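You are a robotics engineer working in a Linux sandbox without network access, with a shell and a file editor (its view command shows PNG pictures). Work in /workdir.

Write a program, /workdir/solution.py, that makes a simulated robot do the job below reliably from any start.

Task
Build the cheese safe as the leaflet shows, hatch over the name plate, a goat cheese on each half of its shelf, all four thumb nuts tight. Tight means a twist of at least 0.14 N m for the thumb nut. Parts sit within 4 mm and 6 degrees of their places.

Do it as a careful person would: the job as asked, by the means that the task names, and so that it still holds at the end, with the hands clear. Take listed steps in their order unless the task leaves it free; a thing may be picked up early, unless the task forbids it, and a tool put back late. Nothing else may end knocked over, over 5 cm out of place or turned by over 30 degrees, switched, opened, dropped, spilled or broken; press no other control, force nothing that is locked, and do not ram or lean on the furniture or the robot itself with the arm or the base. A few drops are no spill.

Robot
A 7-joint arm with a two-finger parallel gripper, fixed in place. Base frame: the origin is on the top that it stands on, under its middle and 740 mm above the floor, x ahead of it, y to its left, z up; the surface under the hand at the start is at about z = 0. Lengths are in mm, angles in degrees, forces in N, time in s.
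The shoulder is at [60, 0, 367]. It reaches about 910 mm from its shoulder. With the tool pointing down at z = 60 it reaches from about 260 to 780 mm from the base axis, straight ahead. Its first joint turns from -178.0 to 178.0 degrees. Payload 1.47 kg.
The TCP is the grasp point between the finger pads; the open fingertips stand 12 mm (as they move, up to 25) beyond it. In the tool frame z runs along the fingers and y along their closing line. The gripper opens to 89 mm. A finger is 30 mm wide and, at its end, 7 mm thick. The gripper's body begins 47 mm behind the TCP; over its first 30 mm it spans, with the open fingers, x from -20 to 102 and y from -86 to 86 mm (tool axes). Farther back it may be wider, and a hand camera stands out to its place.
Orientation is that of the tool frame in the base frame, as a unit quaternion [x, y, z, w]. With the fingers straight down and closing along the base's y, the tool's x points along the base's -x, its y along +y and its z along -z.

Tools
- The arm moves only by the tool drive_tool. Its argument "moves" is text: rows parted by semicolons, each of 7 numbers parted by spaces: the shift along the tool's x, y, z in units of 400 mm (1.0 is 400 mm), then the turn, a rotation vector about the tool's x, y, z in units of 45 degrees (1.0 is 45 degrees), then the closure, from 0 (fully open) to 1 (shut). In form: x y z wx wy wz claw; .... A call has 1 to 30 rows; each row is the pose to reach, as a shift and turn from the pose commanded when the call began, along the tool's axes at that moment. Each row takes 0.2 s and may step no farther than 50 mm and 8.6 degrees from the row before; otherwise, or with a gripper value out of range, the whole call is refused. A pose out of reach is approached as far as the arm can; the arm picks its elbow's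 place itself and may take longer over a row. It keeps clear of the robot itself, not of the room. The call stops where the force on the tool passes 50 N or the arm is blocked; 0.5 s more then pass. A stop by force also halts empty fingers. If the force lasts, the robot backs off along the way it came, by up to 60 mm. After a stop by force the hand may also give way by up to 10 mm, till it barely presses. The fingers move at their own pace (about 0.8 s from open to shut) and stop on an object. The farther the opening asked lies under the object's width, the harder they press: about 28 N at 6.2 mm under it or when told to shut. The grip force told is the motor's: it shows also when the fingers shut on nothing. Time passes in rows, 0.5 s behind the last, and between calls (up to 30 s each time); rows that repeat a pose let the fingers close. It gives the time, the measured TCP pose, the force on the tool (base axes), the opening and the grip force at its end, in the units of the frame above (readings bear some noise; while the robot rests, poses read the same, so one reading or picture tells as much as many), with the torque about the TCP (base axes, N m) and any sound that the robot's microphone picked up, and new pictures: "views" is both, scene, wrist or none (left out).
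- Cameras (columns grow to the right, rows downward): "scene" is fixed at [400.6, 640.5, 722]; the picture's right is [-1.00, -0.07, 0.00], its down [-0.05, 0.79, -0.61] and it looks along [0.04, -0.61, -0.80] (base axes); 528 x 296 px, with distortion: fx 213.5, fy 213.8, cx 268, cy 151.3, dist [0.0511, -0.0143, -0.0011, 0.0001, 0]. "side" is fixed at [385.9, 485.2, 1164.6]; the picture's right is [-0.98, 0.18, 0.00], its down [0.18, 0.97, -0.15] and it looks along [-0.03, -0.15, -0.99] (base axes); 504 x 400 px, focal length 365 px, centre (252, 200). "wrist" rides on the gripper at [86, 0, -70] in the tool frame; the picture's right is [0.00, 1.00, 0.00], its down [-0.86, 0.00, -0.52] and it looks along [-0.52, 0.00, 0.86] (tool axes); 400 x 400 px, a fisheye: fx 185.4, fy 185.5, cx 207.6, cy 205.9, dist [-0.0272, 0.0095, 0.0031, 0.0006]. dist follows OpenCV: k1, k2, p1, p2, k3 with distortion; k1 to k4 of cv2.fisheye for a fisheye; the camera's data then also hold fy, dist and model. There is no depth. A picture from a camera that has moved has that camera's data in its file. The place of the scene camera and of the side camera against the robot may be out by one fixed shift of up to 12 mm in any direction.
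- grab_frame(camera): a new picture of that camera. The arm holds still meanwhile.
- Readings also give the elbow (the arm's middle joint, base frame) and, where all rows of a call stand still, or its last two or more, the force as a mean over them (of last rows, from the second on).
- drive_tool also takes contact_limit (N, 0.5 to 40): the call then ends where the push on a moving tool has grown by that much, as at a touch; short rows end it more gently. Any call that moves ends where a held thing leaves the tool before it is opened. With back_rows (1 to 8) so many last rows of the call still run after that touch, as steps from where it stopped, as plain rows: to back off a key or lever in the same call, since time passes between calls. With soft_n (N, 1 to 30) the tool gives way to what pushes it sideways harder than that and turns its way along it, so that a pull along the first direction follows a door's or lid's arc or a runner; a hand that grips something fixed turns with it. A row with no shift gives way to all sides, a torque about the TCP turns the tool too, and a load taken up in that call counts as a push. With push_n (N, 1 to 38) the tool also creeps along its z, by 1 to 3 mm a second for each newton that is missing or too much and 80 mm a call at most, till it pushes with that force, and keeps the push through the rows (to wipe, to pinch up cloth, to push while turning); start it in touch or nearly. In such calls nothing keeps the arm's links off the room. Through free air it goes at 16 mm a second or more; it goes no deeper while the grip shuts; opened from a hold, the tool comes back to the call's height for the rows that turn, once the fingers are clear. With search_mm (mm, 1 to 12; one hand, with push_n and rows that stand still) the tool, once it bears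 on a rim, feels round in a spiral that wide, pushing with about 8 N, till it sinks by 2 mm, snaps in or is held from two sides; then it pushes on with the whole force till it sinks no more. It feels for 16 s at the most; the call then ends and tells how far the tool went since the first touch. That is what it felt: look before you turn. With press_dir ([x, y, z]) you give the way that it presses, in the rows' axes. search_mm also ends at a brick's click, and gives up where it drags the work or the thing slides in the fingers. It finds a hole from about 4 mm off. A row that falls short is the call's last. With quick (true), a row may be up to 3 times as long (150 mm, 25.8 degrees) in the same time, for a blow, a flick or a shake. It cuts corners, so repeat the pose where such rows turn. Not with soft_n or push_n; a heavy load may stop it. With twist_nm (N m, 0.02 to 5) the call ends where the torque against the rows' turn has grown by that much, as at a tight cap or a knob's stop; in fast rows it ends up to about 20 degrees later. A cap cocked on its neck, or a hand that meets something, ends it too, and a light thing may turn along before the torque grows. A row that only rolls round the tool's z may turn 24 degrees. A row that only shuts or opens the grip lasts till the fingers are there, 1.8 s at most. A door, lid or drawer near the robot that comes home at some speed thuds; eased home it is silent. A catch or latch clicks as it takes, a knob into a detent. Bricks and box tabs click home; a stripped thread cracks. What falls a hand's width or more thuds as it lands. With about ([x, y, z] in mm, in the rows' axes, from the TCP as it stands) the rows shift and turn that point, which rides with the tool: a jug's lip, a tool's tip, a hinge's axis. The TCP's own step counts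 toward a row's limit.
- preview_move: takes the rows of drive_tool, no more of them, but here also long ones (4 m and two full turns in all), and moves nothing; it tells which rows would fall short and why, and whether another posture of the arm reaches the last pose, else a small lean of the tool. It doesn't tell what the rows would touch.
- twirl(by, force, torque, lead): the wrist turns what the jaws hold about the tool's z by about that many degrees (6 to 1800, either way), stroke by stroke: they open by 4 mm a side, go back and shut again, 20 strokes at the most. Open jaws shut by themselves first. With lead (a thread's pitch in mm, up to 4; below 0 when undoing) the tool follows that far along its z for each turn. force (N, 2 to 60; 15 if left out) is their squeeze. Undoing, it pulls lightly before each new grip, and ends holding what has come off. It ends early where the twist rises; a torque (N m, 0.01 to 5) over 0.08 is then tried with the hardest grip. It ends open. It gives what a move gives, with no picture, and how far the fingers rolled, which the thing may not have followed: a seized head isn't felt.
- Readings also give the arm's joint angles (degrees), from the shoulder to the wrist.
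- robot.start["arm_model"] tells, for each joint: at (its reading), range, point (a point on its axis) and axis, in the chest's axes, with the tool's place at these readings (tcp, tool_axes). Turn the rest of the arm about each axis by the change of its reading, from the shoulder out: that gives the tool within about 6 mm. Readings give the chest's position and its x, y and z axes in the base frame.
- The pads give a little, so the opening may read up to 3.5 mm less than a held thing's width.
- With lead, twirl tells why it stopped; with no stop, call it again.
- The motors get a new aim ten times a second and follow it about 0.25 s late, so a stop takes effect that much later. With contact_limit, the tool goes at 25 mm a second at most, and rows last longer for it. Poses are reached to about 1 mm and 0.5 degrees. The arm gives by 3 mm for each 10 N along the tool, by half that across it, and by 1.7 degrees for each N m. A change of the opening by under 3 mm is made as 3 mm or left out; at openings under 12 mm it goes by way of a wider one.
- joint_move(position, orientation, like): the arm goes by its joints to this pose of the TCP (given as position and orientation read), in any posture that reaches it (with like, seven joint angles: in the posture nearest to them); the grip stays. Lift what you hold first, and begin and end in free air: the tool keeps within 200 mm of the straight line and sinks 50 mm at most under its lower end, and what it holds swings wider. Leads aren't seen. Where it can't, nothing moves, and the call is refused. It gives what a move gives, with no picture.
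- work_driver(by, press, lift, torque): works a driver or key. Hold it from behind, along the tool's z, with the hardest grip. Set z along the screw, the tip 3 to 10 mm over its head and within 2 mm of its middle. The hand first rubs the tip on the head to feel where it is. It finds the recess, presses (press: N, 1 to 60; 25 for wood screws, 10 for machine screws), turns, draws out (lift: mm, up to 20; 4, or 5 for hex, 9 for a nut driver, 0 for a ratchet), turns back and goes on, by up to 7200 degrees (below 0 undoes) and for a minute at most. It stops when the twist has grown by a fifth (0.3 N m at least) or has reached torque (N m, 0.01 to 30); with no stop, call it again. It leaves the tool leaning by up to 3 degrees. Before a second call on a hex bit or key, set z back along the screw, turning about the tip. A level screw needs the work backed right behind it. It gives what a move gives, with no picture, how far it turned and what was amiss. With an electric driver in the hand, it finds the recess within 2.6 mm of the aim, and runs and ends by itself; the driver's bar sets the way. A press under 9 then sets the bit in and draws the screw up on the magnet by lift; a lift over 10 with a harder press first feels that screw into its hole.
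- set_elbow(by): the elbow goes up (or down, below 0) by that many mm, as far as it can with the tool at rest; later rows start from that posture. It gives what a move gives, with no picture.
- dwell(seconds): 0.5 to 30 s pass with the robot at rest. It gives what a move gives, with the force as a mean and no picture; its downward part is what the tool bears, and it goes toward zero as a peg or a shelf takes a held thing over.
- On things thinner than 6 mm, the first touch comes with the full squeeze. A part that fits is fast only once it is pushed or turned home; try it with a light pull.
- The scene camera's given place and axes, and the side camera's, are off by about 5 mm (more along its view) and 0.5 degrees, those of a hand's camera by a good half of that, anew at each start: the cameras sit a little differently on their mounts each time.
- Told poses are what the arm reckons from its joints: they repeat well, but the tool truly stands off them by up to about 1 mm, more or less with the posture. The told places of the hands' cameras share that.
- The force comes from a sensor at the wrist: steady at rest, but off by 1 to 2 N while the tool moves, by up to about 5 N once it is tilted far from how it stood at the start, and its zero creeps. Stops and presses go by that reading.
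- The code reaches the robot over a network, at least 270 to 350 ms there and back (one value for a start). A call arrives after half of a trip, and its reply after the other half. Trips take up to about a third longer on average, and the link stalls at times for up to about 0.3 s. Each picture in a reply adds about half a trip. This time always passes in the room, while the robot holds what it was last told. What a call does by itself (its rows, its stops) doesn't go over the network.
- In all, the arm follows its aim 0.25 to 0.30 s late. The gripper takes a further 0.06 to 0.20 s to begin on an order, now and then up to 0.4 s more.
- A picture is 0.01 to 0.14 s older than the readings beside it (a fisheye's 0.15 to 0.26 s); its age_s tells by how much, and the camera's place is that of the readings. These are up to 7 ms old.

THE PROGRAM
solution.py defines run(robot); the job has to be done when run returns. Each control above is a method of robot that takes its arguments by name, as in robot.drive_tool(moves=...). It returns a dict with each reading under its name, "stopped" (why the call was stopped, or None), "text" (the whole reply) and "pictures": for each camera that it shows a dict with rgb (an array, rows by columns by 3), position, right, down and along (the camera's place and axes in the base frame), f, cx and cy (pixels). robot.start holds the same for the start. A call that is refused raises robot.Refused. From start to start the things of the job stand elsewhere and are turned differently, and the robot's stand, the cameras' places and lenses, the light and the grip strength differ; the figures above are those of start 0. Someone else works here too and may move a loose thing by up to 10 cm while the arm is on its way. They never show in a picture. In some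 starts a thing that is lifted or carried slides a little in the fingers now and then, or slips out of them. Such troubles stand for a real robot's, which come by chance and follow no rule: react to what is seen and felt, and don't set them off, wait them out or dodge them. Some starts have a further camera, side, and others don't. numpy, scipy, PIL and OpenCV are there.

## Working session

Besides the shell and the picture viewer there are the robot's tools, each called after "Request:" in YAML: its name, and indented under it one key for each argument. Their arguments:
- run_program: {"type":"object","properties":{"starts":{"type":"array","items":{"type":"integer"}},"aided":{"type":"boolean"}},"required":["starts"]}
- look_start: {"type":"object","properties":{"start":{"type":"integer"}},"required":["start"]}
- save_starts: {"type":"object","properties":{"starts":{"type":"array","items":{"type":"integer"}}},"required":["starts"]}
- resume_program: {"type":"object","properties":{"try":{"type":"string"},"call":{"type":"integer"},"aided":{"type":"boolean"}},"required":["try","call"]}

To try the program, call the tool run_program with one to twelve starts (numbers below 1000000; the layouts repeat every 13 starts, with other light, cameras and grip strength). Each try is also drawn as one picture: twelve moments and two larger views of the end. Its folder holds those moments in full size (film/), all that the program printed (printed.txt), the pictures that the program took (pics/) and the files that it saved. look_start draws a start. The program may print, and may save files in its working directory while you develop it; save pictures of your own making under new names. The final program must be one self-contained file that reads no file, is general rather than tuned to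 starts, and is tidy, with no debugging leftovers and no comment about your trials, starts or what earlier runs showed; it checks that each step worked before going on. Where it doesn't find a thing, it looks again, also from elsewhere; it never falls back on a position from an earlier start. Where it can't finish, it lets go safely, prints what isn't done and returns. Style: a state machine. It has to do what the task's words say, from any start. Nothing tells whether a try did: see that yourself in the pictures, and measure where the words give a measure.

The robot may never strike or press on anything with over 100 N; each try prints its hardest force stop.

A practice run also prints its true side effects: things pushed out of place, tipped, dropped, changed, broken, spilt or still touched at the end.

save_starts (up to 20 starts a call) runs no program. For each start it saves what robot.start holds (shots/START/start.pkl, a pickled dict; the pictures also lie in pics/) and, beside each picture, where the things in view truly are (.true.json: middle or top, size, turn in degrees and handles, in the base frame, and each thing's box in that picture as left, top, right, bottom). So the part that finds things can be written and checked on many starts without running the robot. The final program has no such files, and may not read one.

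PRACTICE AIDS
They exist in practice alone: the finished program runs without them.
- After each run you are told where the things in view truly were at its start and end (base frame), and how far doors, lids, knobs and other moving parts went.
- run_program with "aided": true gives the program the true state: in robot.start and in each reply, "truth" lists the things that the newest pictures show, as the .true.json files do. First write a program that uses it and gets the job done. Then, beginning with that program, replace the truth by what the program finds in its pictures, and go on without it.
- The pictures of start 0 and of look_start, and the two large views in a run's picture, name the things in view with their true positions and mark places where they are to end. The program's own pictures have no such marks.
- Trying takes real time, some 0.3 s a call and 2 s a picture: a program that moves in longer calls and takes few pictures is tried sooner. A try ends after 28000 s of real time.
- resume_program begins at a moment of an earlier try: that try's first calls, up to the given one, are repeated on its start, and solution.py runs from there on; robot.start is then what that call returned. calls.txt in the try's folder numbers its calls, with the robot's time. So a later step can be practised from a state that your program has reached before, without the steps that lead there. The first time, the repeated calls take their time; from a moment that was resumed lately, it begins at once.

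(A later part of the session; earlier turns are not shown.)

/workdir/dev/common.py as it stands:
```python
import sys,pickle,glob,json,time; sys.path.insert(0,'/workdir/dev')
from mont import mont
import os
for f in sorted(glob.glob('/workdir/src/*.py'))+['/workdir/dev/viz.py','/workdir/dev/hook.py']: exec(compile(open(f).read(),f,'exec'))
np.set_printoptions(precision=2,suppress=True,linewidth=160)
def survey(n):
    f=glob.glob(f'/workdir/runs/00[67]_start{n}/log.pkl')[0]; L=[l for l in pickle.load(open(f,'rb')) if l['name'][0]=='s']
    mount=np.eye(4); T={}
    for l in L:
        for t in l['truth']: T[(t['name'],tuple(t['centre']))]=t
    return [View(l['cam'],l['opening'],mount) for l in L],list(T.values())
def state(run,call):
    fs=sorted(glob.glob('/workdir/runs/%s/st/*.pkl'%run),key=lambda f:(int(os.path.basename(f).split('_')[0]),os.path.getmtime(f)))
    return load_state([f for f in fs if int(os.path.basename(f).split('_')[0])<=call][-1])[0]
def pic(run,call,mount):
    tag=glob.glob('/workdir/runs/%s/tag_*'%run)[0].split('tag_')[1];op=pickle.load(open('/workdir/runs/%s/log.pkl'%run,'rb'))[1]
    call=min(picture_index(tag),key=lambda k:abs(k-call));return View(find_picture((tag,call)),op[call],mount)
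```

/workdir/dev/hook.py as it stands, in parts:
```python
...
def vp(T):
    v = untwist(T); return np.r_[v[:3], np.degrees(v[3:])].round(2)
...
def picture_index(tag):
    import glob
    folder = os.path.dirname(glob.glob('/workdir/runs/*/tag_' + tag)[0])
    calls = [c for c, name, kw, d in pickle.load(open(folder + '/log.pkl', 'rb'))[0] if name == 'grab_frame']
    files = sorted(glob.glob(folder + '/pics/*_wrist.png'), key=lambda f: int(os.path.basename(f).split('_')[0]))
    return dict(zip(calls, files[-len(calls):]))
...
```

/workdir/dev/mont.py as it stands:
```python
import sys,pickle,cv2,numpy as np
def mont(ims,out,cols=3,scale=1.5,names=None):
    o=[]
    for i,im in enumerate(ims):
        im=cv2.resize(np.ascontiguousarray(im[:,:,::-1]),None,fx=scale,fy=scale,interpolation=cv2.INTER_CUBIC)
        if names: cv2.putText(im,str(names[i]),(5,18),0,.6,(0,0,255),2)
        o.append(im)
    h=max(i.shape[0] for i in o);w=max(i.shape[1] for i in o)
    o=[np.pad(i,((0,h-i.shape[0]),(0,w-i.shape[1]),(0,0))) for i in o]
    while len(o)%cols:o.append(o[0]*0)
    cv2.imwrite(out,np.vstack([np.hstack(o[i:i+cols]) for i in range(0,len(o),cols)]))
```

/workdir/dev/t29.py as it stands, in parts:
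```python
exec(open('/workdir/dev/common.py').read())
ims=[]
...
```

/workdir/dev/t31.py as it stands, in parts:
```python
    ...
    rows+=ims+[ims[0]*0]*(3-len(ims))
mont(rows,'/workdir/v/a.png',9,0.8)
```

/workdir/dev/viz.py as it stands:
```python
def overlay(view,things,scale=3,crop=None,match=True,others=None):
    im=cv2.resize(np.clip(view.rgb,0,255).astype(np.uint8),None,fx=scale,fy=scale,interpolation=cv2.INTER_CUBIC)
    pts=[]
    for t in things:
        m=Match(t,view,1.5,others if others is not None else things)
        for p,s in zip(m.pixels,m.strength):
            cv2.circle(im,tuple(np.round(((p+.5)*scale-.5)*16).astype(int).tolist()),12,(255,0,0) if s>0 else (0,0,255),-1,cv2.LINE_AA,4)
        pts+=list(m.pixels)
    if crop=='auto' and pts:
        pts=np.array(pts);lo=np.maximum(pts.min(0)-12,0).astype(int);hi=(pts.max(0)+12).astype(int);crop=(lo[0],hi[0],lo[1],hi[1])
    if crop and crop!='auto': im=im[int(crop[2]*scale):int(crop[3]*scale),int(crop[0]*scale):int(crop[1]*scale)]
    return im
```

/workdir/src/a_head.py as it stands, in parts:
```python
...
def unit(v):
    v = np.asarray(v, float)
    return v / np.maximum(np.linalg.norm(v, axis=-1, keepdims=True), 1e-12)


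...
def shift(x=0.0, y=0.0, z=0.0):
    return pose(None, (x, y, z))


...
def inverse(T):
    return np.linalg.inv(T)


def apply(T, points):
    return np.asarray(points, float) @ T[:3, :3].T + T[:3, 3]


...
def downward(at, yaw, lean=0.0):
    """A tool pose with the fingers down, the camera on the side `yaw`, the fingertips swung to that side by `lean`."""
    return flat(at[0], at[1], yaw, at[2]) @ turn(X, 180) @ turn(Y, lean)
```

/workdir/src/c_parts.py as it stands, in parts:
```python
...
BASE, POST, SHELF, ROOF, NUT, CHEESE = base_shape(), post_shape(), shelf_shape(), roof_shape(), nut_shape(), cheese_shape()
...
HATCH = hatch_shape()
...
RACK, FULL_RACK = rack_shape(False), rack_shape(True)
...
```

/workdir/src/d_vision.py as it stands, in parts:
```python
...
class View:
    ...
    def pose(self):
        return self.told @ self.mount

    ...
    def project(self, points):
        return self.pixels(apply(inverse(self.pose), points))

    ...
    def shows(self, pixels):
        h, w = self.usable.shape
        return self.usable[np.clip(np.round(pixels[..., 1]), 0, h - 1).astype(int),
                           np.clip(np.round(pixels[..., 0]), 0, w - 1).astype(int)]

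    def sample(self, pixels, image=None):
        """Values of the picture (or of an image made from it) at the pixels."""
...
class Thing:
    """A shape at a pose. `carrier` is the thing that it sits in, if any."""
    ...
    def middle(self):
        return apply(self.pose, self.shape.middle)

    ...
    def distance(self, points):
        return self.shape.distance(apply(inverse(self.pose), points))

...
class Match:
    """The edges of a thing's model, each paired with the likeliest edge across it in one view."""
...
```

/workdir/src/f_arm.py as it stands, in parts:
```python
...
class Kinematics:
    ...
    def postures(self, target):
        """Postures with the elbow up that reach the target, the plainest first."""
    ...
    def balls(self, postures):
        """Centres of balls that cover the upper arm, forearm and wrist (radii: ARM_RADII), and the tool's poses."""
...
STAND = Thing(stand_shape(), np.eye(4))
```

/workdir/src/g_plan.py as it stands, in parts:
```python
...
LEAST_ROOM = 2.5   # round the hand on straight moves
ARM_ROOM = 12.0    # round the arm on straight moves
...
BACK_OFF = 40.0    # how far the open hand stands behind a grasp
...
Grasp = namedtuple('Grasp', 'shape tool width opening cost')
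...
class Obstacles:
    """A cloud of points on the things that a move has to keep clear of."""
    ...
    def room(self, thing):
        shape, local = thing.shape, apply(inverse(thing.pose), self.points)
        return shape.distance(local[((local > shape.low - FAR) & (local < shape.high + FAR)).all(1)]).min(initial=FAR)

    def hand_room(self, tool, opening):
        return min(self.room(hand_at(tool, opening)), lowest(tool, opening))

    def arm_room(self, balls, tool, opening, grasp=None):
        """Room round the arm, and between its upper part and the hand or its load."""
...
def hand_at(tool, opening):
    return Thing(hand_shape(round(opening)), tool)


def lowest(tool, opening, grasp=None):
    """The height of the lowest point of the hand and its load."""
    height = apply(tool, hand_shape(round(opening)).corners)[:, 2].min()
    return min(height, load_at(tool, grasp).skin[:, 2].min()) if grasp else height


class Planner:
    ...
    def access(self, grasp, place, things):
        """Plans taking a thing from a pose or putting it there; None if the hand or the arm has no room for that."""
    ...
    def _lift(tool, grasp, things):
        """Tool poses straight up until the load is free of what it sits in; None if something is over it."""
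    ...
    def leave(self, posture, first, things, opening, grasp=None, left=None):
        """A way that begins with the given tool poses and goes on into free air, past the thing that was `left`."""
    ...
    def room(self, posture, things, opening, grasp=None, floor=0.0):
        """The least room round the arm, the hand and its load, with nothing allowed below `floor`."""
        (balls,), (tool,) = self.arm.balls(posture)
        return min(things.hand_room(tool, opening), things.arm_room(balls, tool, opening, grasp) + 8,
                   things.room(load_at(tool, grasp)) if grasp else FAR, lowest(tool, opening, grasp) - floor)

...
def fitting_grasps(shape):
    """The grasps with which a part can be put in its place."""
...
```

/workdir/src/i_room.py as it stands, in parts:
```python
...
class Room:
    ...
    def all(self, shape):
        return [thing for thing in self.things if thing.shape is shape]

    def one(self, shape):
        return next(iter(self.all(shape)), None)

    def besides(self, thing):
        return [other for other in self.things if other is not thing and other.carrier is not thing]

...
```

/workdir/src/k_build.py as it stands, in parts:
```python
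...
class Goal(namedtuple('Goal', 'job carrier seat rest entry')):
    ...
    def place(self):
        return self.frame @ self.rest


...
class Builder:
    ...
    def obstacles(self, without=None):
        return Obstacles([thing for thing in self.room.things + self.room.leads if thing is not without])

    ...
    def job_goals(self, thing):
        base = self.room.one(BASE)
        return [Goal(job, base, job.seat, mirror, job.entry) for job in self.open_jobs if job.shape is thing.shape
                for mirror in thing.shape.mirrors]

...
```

```bash
cd /workdir; cat > dev/t33.py <<'E'
exec(open('/workdir/dev/common.py').read())
ims=[]
for run,c in (('021_start2',81),('021_start8',82),('021_start11',83),('021_start12',66)):
    b=state(run,c);t=b.room.all(POST)[-1];I=picture_index(glob.glob('/workdir/runs/%s/tag_*'%run)[0].split('tag_')[1])
    V=[pic(run,k,b.arm.mount) for k in sorted(k for k in I if k<=c)[-2:]]
    for v in V:
        p=v.project(t.middle);ims.append(cv2.getRectSubPix(overlay(v,[t],2.5,others=b.room.things),(420,420),tuple(map(float,p*2.5))))
        m=Match(t,v,1.5,b.room.things);a=m.share*np.clip(m.strength/2-.5,0,1)*np.exp(-.5*(m.offset/.8)**2);z=m.local[:,2]
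        print(run,[(round(a[s].sum(),1),round(m.share[s].sum(),1)) for s in (z<1,z>144,(z>1)&(z<144))],'light',(v.sample(v.project(t.middle+np.outer(np.linspace(-60,60,9),t.pose[:3,2])+(0,0,15))).mean()/v.light).round(2))
mont(ims,'/workdir/v/a.png',4,1)
b=state('021_start12',276);h=b.room.one(HATCH);ims=[]
V=b.views if len(b.views)>5 else state('021_start12',264).views
V=V+[pic('021_start12',k,b.arm.mount) for k in (266,268,270,272)]
for v in V:
    c=apply(h.pose,(0,0,165));r=unit(v.eye-c)@h.pose[:3,1]
    if v.shows(v.project(c)) and np.linalg.norm(v.eye-c)<400 and abs(r)>.25:
        im=cv2.getRectSubPix(np.clip(v.rgb,0,255).astype(np.uint8),(80,80),tuple(map(float,v.project(c))));im=cv2.resize(im,(240,240),interpolation=cv2.INTER_CUBIC);cv2.putText(im,'%.2f'%r,(2,14),0,.5,(255,0,0),1);ims.append(im)
mont(ims[:14],'/workdir/v/b.png',7,1)
E
python dev/t33.py | sed 's/np.float64//g'
```

```text
021_start2 [((1.3), (5.5)), ((0.3), (4.9)), ((64.3), (70.0))] light 0.7
021_start2 [((1.2), (12.4)), ((1.2), (4.4)), ((21.3), (28.0))] light 0.67
021_start8 [((0.7), (5.7)), ((0.0), (0.0)), ((23.6), (25.0))] light 1.3
021_start8 [((0.0), (2.6)), ((0.0), (3.3)), ((14.0), (25.0))] light 1.07
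021_start11 [((1.8), (12.1)), ((0.7), (3.7)), ((19.3), (28.0))] light 0.57
021_start11 [((1.4), (5.4)), ((0.2), (4.7)), ((60.2), (70.0))] light 0.59
021_start12 [((5.2), (5.4)), ((4.1), (5.4)), ((39.7), (42.0))] light 1.24
021_start12 [((4.5), (4.5)), ((12.3), (13.1)), ((27.4), (28.0))] light 1.23
```

View /workdir/v/a.png

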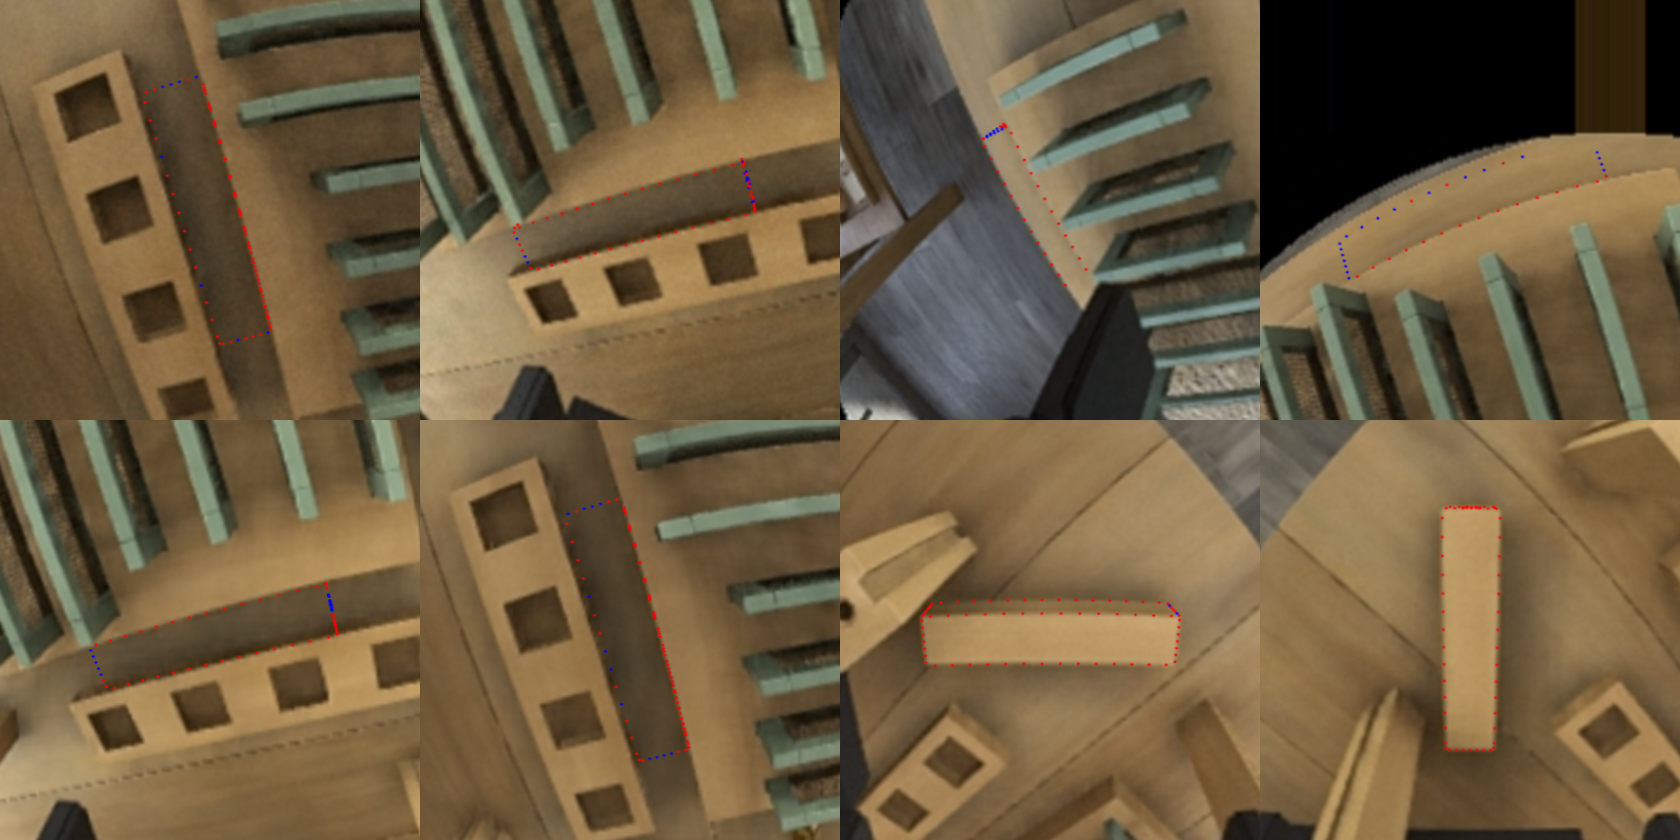

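View /workdir/v/b.png

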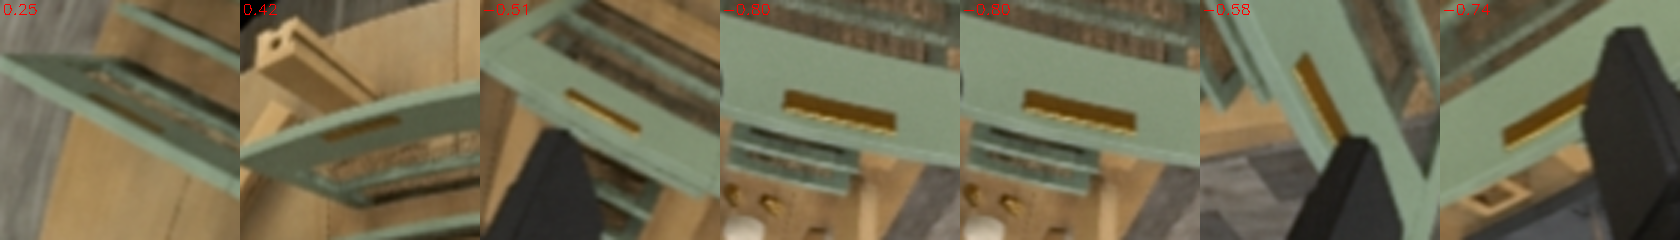

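```bash
cd /workdir; cat > dev/t34.py <<'E'
exec(open('/workdir/dev/common.py').read())
ims=[]
for run,c in (('021_start2',223),('021_start12',276),('021_start8',200),('021_start11',200)):
    b=state(run,c);h=b.room.one(HATCH);I=picture_index(glob.glob('/workdir/runs/%s/tag_*'%run)[0].split('tag_')[1]);R=b.room.one(RACK);out={1:[],-1:[]}
    for k in I:
        if k>300: continue
        v=pic(run,k,b.arm.mount);c=apply(h.pose,(0,0,165));r=unit(v.eye-c)@R.pose[:3,0]
        if v.shows(v.project(c)) and abs(r)>.25: out[int(np.sign(r))].append((abs(r)/np.linalg.norm(v.eye-c),v,r))
    for s in (1,-1):
        if out[s]:
            _,v,r=max(out[s],key=lambda p:p[0]);im=cv2.getRectSubPix(np.clip(v.rgb*1.2,0,255).astype(np.uint8),(100,100),tuple(map(float,v.project(c))));im=cv2.resize(im,(240,240),interpolation=cv2.INTER_CUBIC);cv2.putText(im,'%.2f'%r,(2,14),0,.5,(255,0,0),1);ims.append(im)
mont(ims,'/workdir/v/b.png',8,1)
b=state('021_start12',986);t=[c for c in b.room.all(CHEESE) if not c.carrier][0];O=b.obstacles(t)
print(vp(t.pose),[ (vp(g.tool)[3:]) for g in fitting_grasps(CHEESE) if b.planner.access(g,t.pose,O)].__len__())
G=b.job_goals(t)[0]
for yaw in range(0,360,30):
  print(yaw,[ (round(O.hand_room(G.place@downward((0,0,25),yaw,l),64),1), b.planner.access(Grasp(CHEESE,downward((0,0,25),yaw,l),50,64,0),G.place,O) is not None) for l in (-20,-10,0,10,20)])
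print(vp(inverse(b.room.one(BASE).pose)@[c for c in b.room.all(CHEESE) if c.carrier][0].pose))
E
python dev/t34.py | sed 's/np.float64//g'
```

```text
[588.63  17.48   1.2    0.4   -4.85  -0.  ] 1
0 [((-3.6), False), ((0.6), False), ((6.5), True), ((4.4), False), ((3.1), False)]
30 [((-4.0), False), ((-5.2), False), ((-5.2), False), ((-1.0), False), ((2.0), False)]
60 [((-5.7), False), ((-5.7), False), ((-5.7), False), ((-5.7), False), ((-8.0), False)]
90 [((-7.1), False), ((-7.1), False), ((-7.1), False), ((-7.1), False), ((-7.1), False)]
120 [((-8.0), False), ((-5.7), False), ((-5.7), False), ((-5.7), False), ((-5.7), False)]
150 [((-1.2), False), ((-1.0), False), ((-5.2), False), ((-5.2), False), ((-4.0), False)]
180 [((3.1), False), ((4.4), False), ((6.5), True), ((1.1), False), ((-3.6), False)]
210 [((-1.2), False), ((-1.0), False), ((-5.2), False), ((-5.2), False), ((-4.0), False)]
240 [((-8.0), False), ((-5.7), False), ((-5.7), False), ((-5.7), False), ((-5.7), False)]
270 [((-7.1), False), ((-7.1), False), ((-7.1), False), ((-7.1), False), ((-7.1), False)]
300 [((-5.7), False), ((-5.7), False), ((-5.7), False), ((-5.7), False), ((-8.0), False)]
330 [((-4.0), False), ((-5.2), False), ((-5.2), False), ((-1.0), False), ((2.0), False)]
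[-44.82  -0.93  99.08   0.09  -0.06   0.  ]
```

View /workdir/v/b.png

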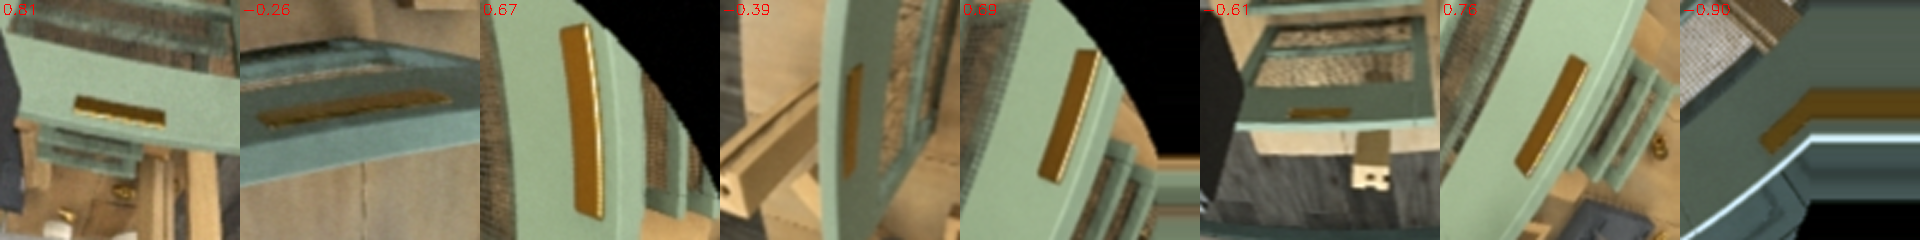

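```bash
cd /workdir; cat >> dev/common.py <<'E'

def why(pl,g,place,K):
    O=K if isinstance(K,Obstacles) else Obstacles(K)
    tool=place@g.tool
    if tool[2,2]>.1: return 'up'
    back=[tool@shift(z=-BACK_OFF*s) for s in (0,.33,.67,1)]
    for T in back:
        if O.hand_room(T,g.opening)<LEAST_ROOM:
            if lowest(T,g.opening)<LEAST_ROOM: return 'table'
            if isinstance(K,Obstacles): return 'hand'
            return 'hand:'+min(K+[STAND],key=lambda k:hand_at(T,g.opening).distance(k.skin).min()).shape.name
    lift=pl._lift(tool,g,O)
    if not lift: return 'lift'
    P=pl.arm.postures(tool)
    if not P: return 'ik'
    o='arm'
    for q in P:
        if O.arm_room(pl.arm.balls(q)[0][0],tool,g.opening)<ARM_ROOM: continue
        if not pl.leave(q,back,O,g.opening,left=Thing(g.shape,place)): o='empty';continue
        if not pl.leave(q,lift,O,g.width,g): o='loaded';continue
        return 'ok'
    return o
E
cat > dev/t35.py <<'E'
exec(open('/workdir/dev/common.py').read())
b=state('021_start12',986);t=[c for c in b.room.all(CHEESE) if not c.carrier][0];K=b.room.besides(t)
for k in K:
    if np.linalg.norm(k.middle[:2]-t.middle[:2])<200: print(k.shape.name,k.middle.round())
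for yaw in range(0,360,30): print(yaw,[why(b.planner,Grasp(CHEESE,downward((0,0,25),yaw,l),50,64,0),t.pose,K) for l in (-20,-10,0,10,20)])
G=b.job_goals(t)[0]
for yaw in (0,180): print(yaw,[why(b.planner,Grasp(CHEESE,downward((0,0,25),yaw,l),50,64,0),G.place,K) for l in (-20,-10,0,10,20)])
E
python dev/t35.py
```

```text
base [421. -18.  94.]
board [697.  56.   4.]
nut [545. 102.  10.]
nut [601. -76.  10.]
nut [513.  72.  10.]
post [401.  89.  92.]
post [528. -38.  93.]
short screen [484. -82.  59.]
shelf [418. -21. 108.]
cheese [453. -49. 115.]
0 ['loaded', 'ok', 'hand:post', 'hand:post', 'hand:post']
30 ['loaded', 'loaded', 'hand:post', 'hand:post', 'table']
60 ['table', 'loaded', 'hand:post', 'table', 'table']
90 ['table', 'table', 'hand:post', 'table', 'table']
120 ['table', 'table', 'hand:post', 'hand:post', 'table']
150 ['table', 'hand:post', 'hand:post', 'hand:post', 'table']
180 ['hand:post', 'hand:post', 'hand:shelf', 'hand:shelf', 'loaded']
210 ['table', 'hand:shelf', 'hand:shelf', 'hand:post', 'hand:post']
240 ['table', 'table', 'hand:post', 'hand:post', 'table']
270 ['table', 'table', 'hand:post', 'table', 'table']
300 ['table', 'hand:post', 'hand:post', 'table', 'table']
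330 ['table', 'hand:post', 'hand:post', 'hand:post', 'table']
0 ['hand:post', 'hand:post', 'ok', 'loaded', 'loaded']
180 ['loaded', 'loaded', 'ok', 'hand:post', 'hand:post']
```

```bash
cd /workdir; ls; wc -l src/*.py; cat dev/build.sh; cat dev/hook.py
```

```text
dev
pics
runs
shots
solution.py
src
start0
v
   109 src/a_head.py
   139 src/b_shape.py
   166 src/c_parts.py
   332 src/d_vision.py
   157 src/e_find.py
   113 src/f_arm.py
   251 src/g_plan.py
   151 src/h_robot.py
   150 src/i_room.py
    69 src/j_seat.py
   468 src/k_build.py
  2105 total
#!/bin/bash
# development build: sources + hook + optional extra python text
cd /workdir; cat src/*.py dev/hook.py > solution.py; echo "$1" >> solution.py; python -c "import ast;ast.parse(open('solution.py').read())"


# ================= development hook (not part of the final program)
import pickle, os, time, sys, json
np.set_printoptions(precision=2, suppress=True, linewidth=200)
SHAPES = {k: v for k, v in list(globals().items()) if isinstance(v, Shape)}
DEV = dict(calls=0, clock=0, folder=os.getcwd(), t0=time.process_time(), log=[], pics={}, truth={})
def vp(T):
    v = untwist(T); return np.r_[v[:3], np.degrees(v[3:])].round(2)
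def fmt(a):
    if isinstance(a, (list, tuple, np.ndarray)): return '(' + ' '.join(fmt(x) for x in a) + ')'
    return '%g' % round(float(a), 2) if isinstance(a, (float, np.floating)) else str(a)
def note(*a): print('  [%d]' % DEV['calls'], *map(fmt, a))
class Proxy:
    def __init__(s, robot): s.r, s.start, s.Refused = robot, robot.start, robot.Refused
    def __getattr__(s, name):
        def call(**kw):
            DEV['calls'] += 1
            try: d = getattr(s.r, name)(**kw)
            except s.r.Refused as e:
                DEV['log'].append((DEV['calls'], name, kw, str(e))); raise
            DEV['clock'] = d.get('clock', DEV['clock'])
            for c in d.get('pictures', {}).values(): c['call'] = DEV['calls']
            DEV['log'].append((DEV['calls'], name, kw, {k: v for k, v in d.items() if k != 'pictures'}))
            t = d.get('text', '')
            for line in t.split('\n'):
                if 'sound' in line.lower(): note('!!', line[:100])
            if d.get('stopped'): note('stopped', name, d['stopped'][:110])
            return d
        return call
_view_init = View.__init__
def _init(self, picture, opening, mount):
    _view_init(self, picture, opening, mount); self.source = picture.get('source') or (RUN_TAG, picture.get('call'))
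    DEV['pics'][self.source[1]] = opening
View.__init__ = _init
@functools.cache
def picture_index(tag):
    import glob
    folder = os.path.dirname(glob.glob('/workdir/runs/*/tag_' + tag)[0])
    calls = [c for c, name, kw, d in pickle.load(open(folder + '/log.pkl', 'rb'))[0] if name == 'grab_frame']
    files = sorted(glob.glob(folder + '/pics/*_wrist.png'), key=lambda f: int(os.path.basename(f).split('_')[0]))
    return dict(zip(calls, files[-len(calls):]))
def find_picture(source):
    f = picture_index(source[0])[source[1]]
    c = json.load(open(f[:-3] + 'json')); c['rgb'] = cv2.imread(f)[:, :, ::-1]; c['source'] = source; return c
class Saver(pickle.Pickler):
    def persistent_id(s, o):
        if isinstance(o, Shape): return next((('shape', k) for k, v in SHAPES.items() if v is o), None)
        if isinstance(o, View): return ('view', o.source, o.opening)
        if isinstance(o, Maps): return ('maps', [(v.source, v.opening) for v in o.views], o.origin + (o.size - 1) / 2 * o.step, o.size * o.step / 2 - 0.01, o.step)
        if isinstance(o, Proxy): return ('robot',)
        if isinstance(o, type) and o.__name__ in globals(): return ('class', o.__name__)
        if o is s.mount: return ('mount',)
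class Loader(pickle.Unpickler):
    def persistent_load(s, i):
        def view(source, opening):
            if source not in s.cache: s.cache[source] = View(find_picture(source), opening, s.mount)
            return s.cache[source]
        if i[0] == 'shape': return SHAPES[i[1]]
        if i[0] == 'class': return globals()[i[1]]
        if i[0] == 'view': return view(*i[1:])
        if i[0] == 'maps': return Maps([view(*v) for v in i[1]], *i[2:])
        return s.robot if i[0] == 'robot' else s.mount
def save_state(b, state, path):
    with open(path, 'wb') as f:
        pickle.dump((b.arm.mount, state.name, DEV['calls']), f); s = Saver(f); s.mount = b.arm.mount; s.dump(b)
def load_state(path, robot=None):
    with open(path, 'rb') as f:
        mount, state, DEV['calls'] = pickle.load(f); s = Loader(f); s.mount, s.robot, s.cache = mount, robot, {}
        return s.load(), State[state]
def checkpoint(b, state):
    if not RUN_TAG: return
    print('%s call %d t %.0f cpu %.0f' % (state.name, DEV['calls'], DEV['clock'], time.process_time() - DEV['t0']), flush=True)
    os.makedirs('st', exist_ok=True); save_state(b, state, 'st/%d_%s.pkl' % (DEV['calls'], state.name))
    if STOP(b, state): raise SystemExit
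def checkpoint_look(b, tag):
    if not DEV.get('looks'): return
    tool, bias = b.arm.tool, b.arm.bias; v = b.arm.look(); b.arm.tool, b.arm.bias = tool, bias
    t = Thing(b.thing.shape, b.thing.pose); pad = v.tool @ shift(z=14)
    sc = fit(t, [v], b.room.besides(b.thing), (6, 4, 2.5, 1.5), ((1.5, 0.6, 2), (0.9, 3, 0.9)), pad)
    note('look', tag, round(sc, 2), vp(inverse(pad) @ t.pose @ inverse(b.thing.pose) @ pad), 'tool', vp(inverse(b.thing.pose @ b.plan.pick.grasp.tool) @ v.tool))
RUN_TAG, RESUME = None, {}
def STOP(b, state): return False
def run(robot):
    global RUN_TAG
    import glob, io, contextlib, traceback
    robot = Proxy(robot)
    out = open('trace.txt', 'w', buffering=1)
    RUN_TAG = 'x%d_%d' % (time.time_ns(), os.getpid())
    open('tag_' + RUN_TAG, 'w').close()
    with contextlib.redirect_stdout(out):
        try:
            if 'arm_model' in robot.start and not RESUME: Builder(robot).run()
            else:
                path = RESUME['path'] if 'path' in RESUME else min(RESUME['paths'], key=lambda p: np.linalg.norm(load_state(p)[0].arm.posture - robot.start['joint angles']))
                b, state = load_state(path, robot); b.run(State[RESUME['state']] if 'state' in RESUME else state)
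        except SystemExit: pass
        except Exception: traceback.print_exc(file=out)
    pickle.dump((DEV['log'], DEV['pics']), open('log.pkl', 'wb')); out.close()
    L = open('trace.txt').read().split('\n')
    print('\n'.join([l[:160] for l in L[:-4] if l[:1].islower()][-6:] + [l[:160] for l in L[-4:]]))
```

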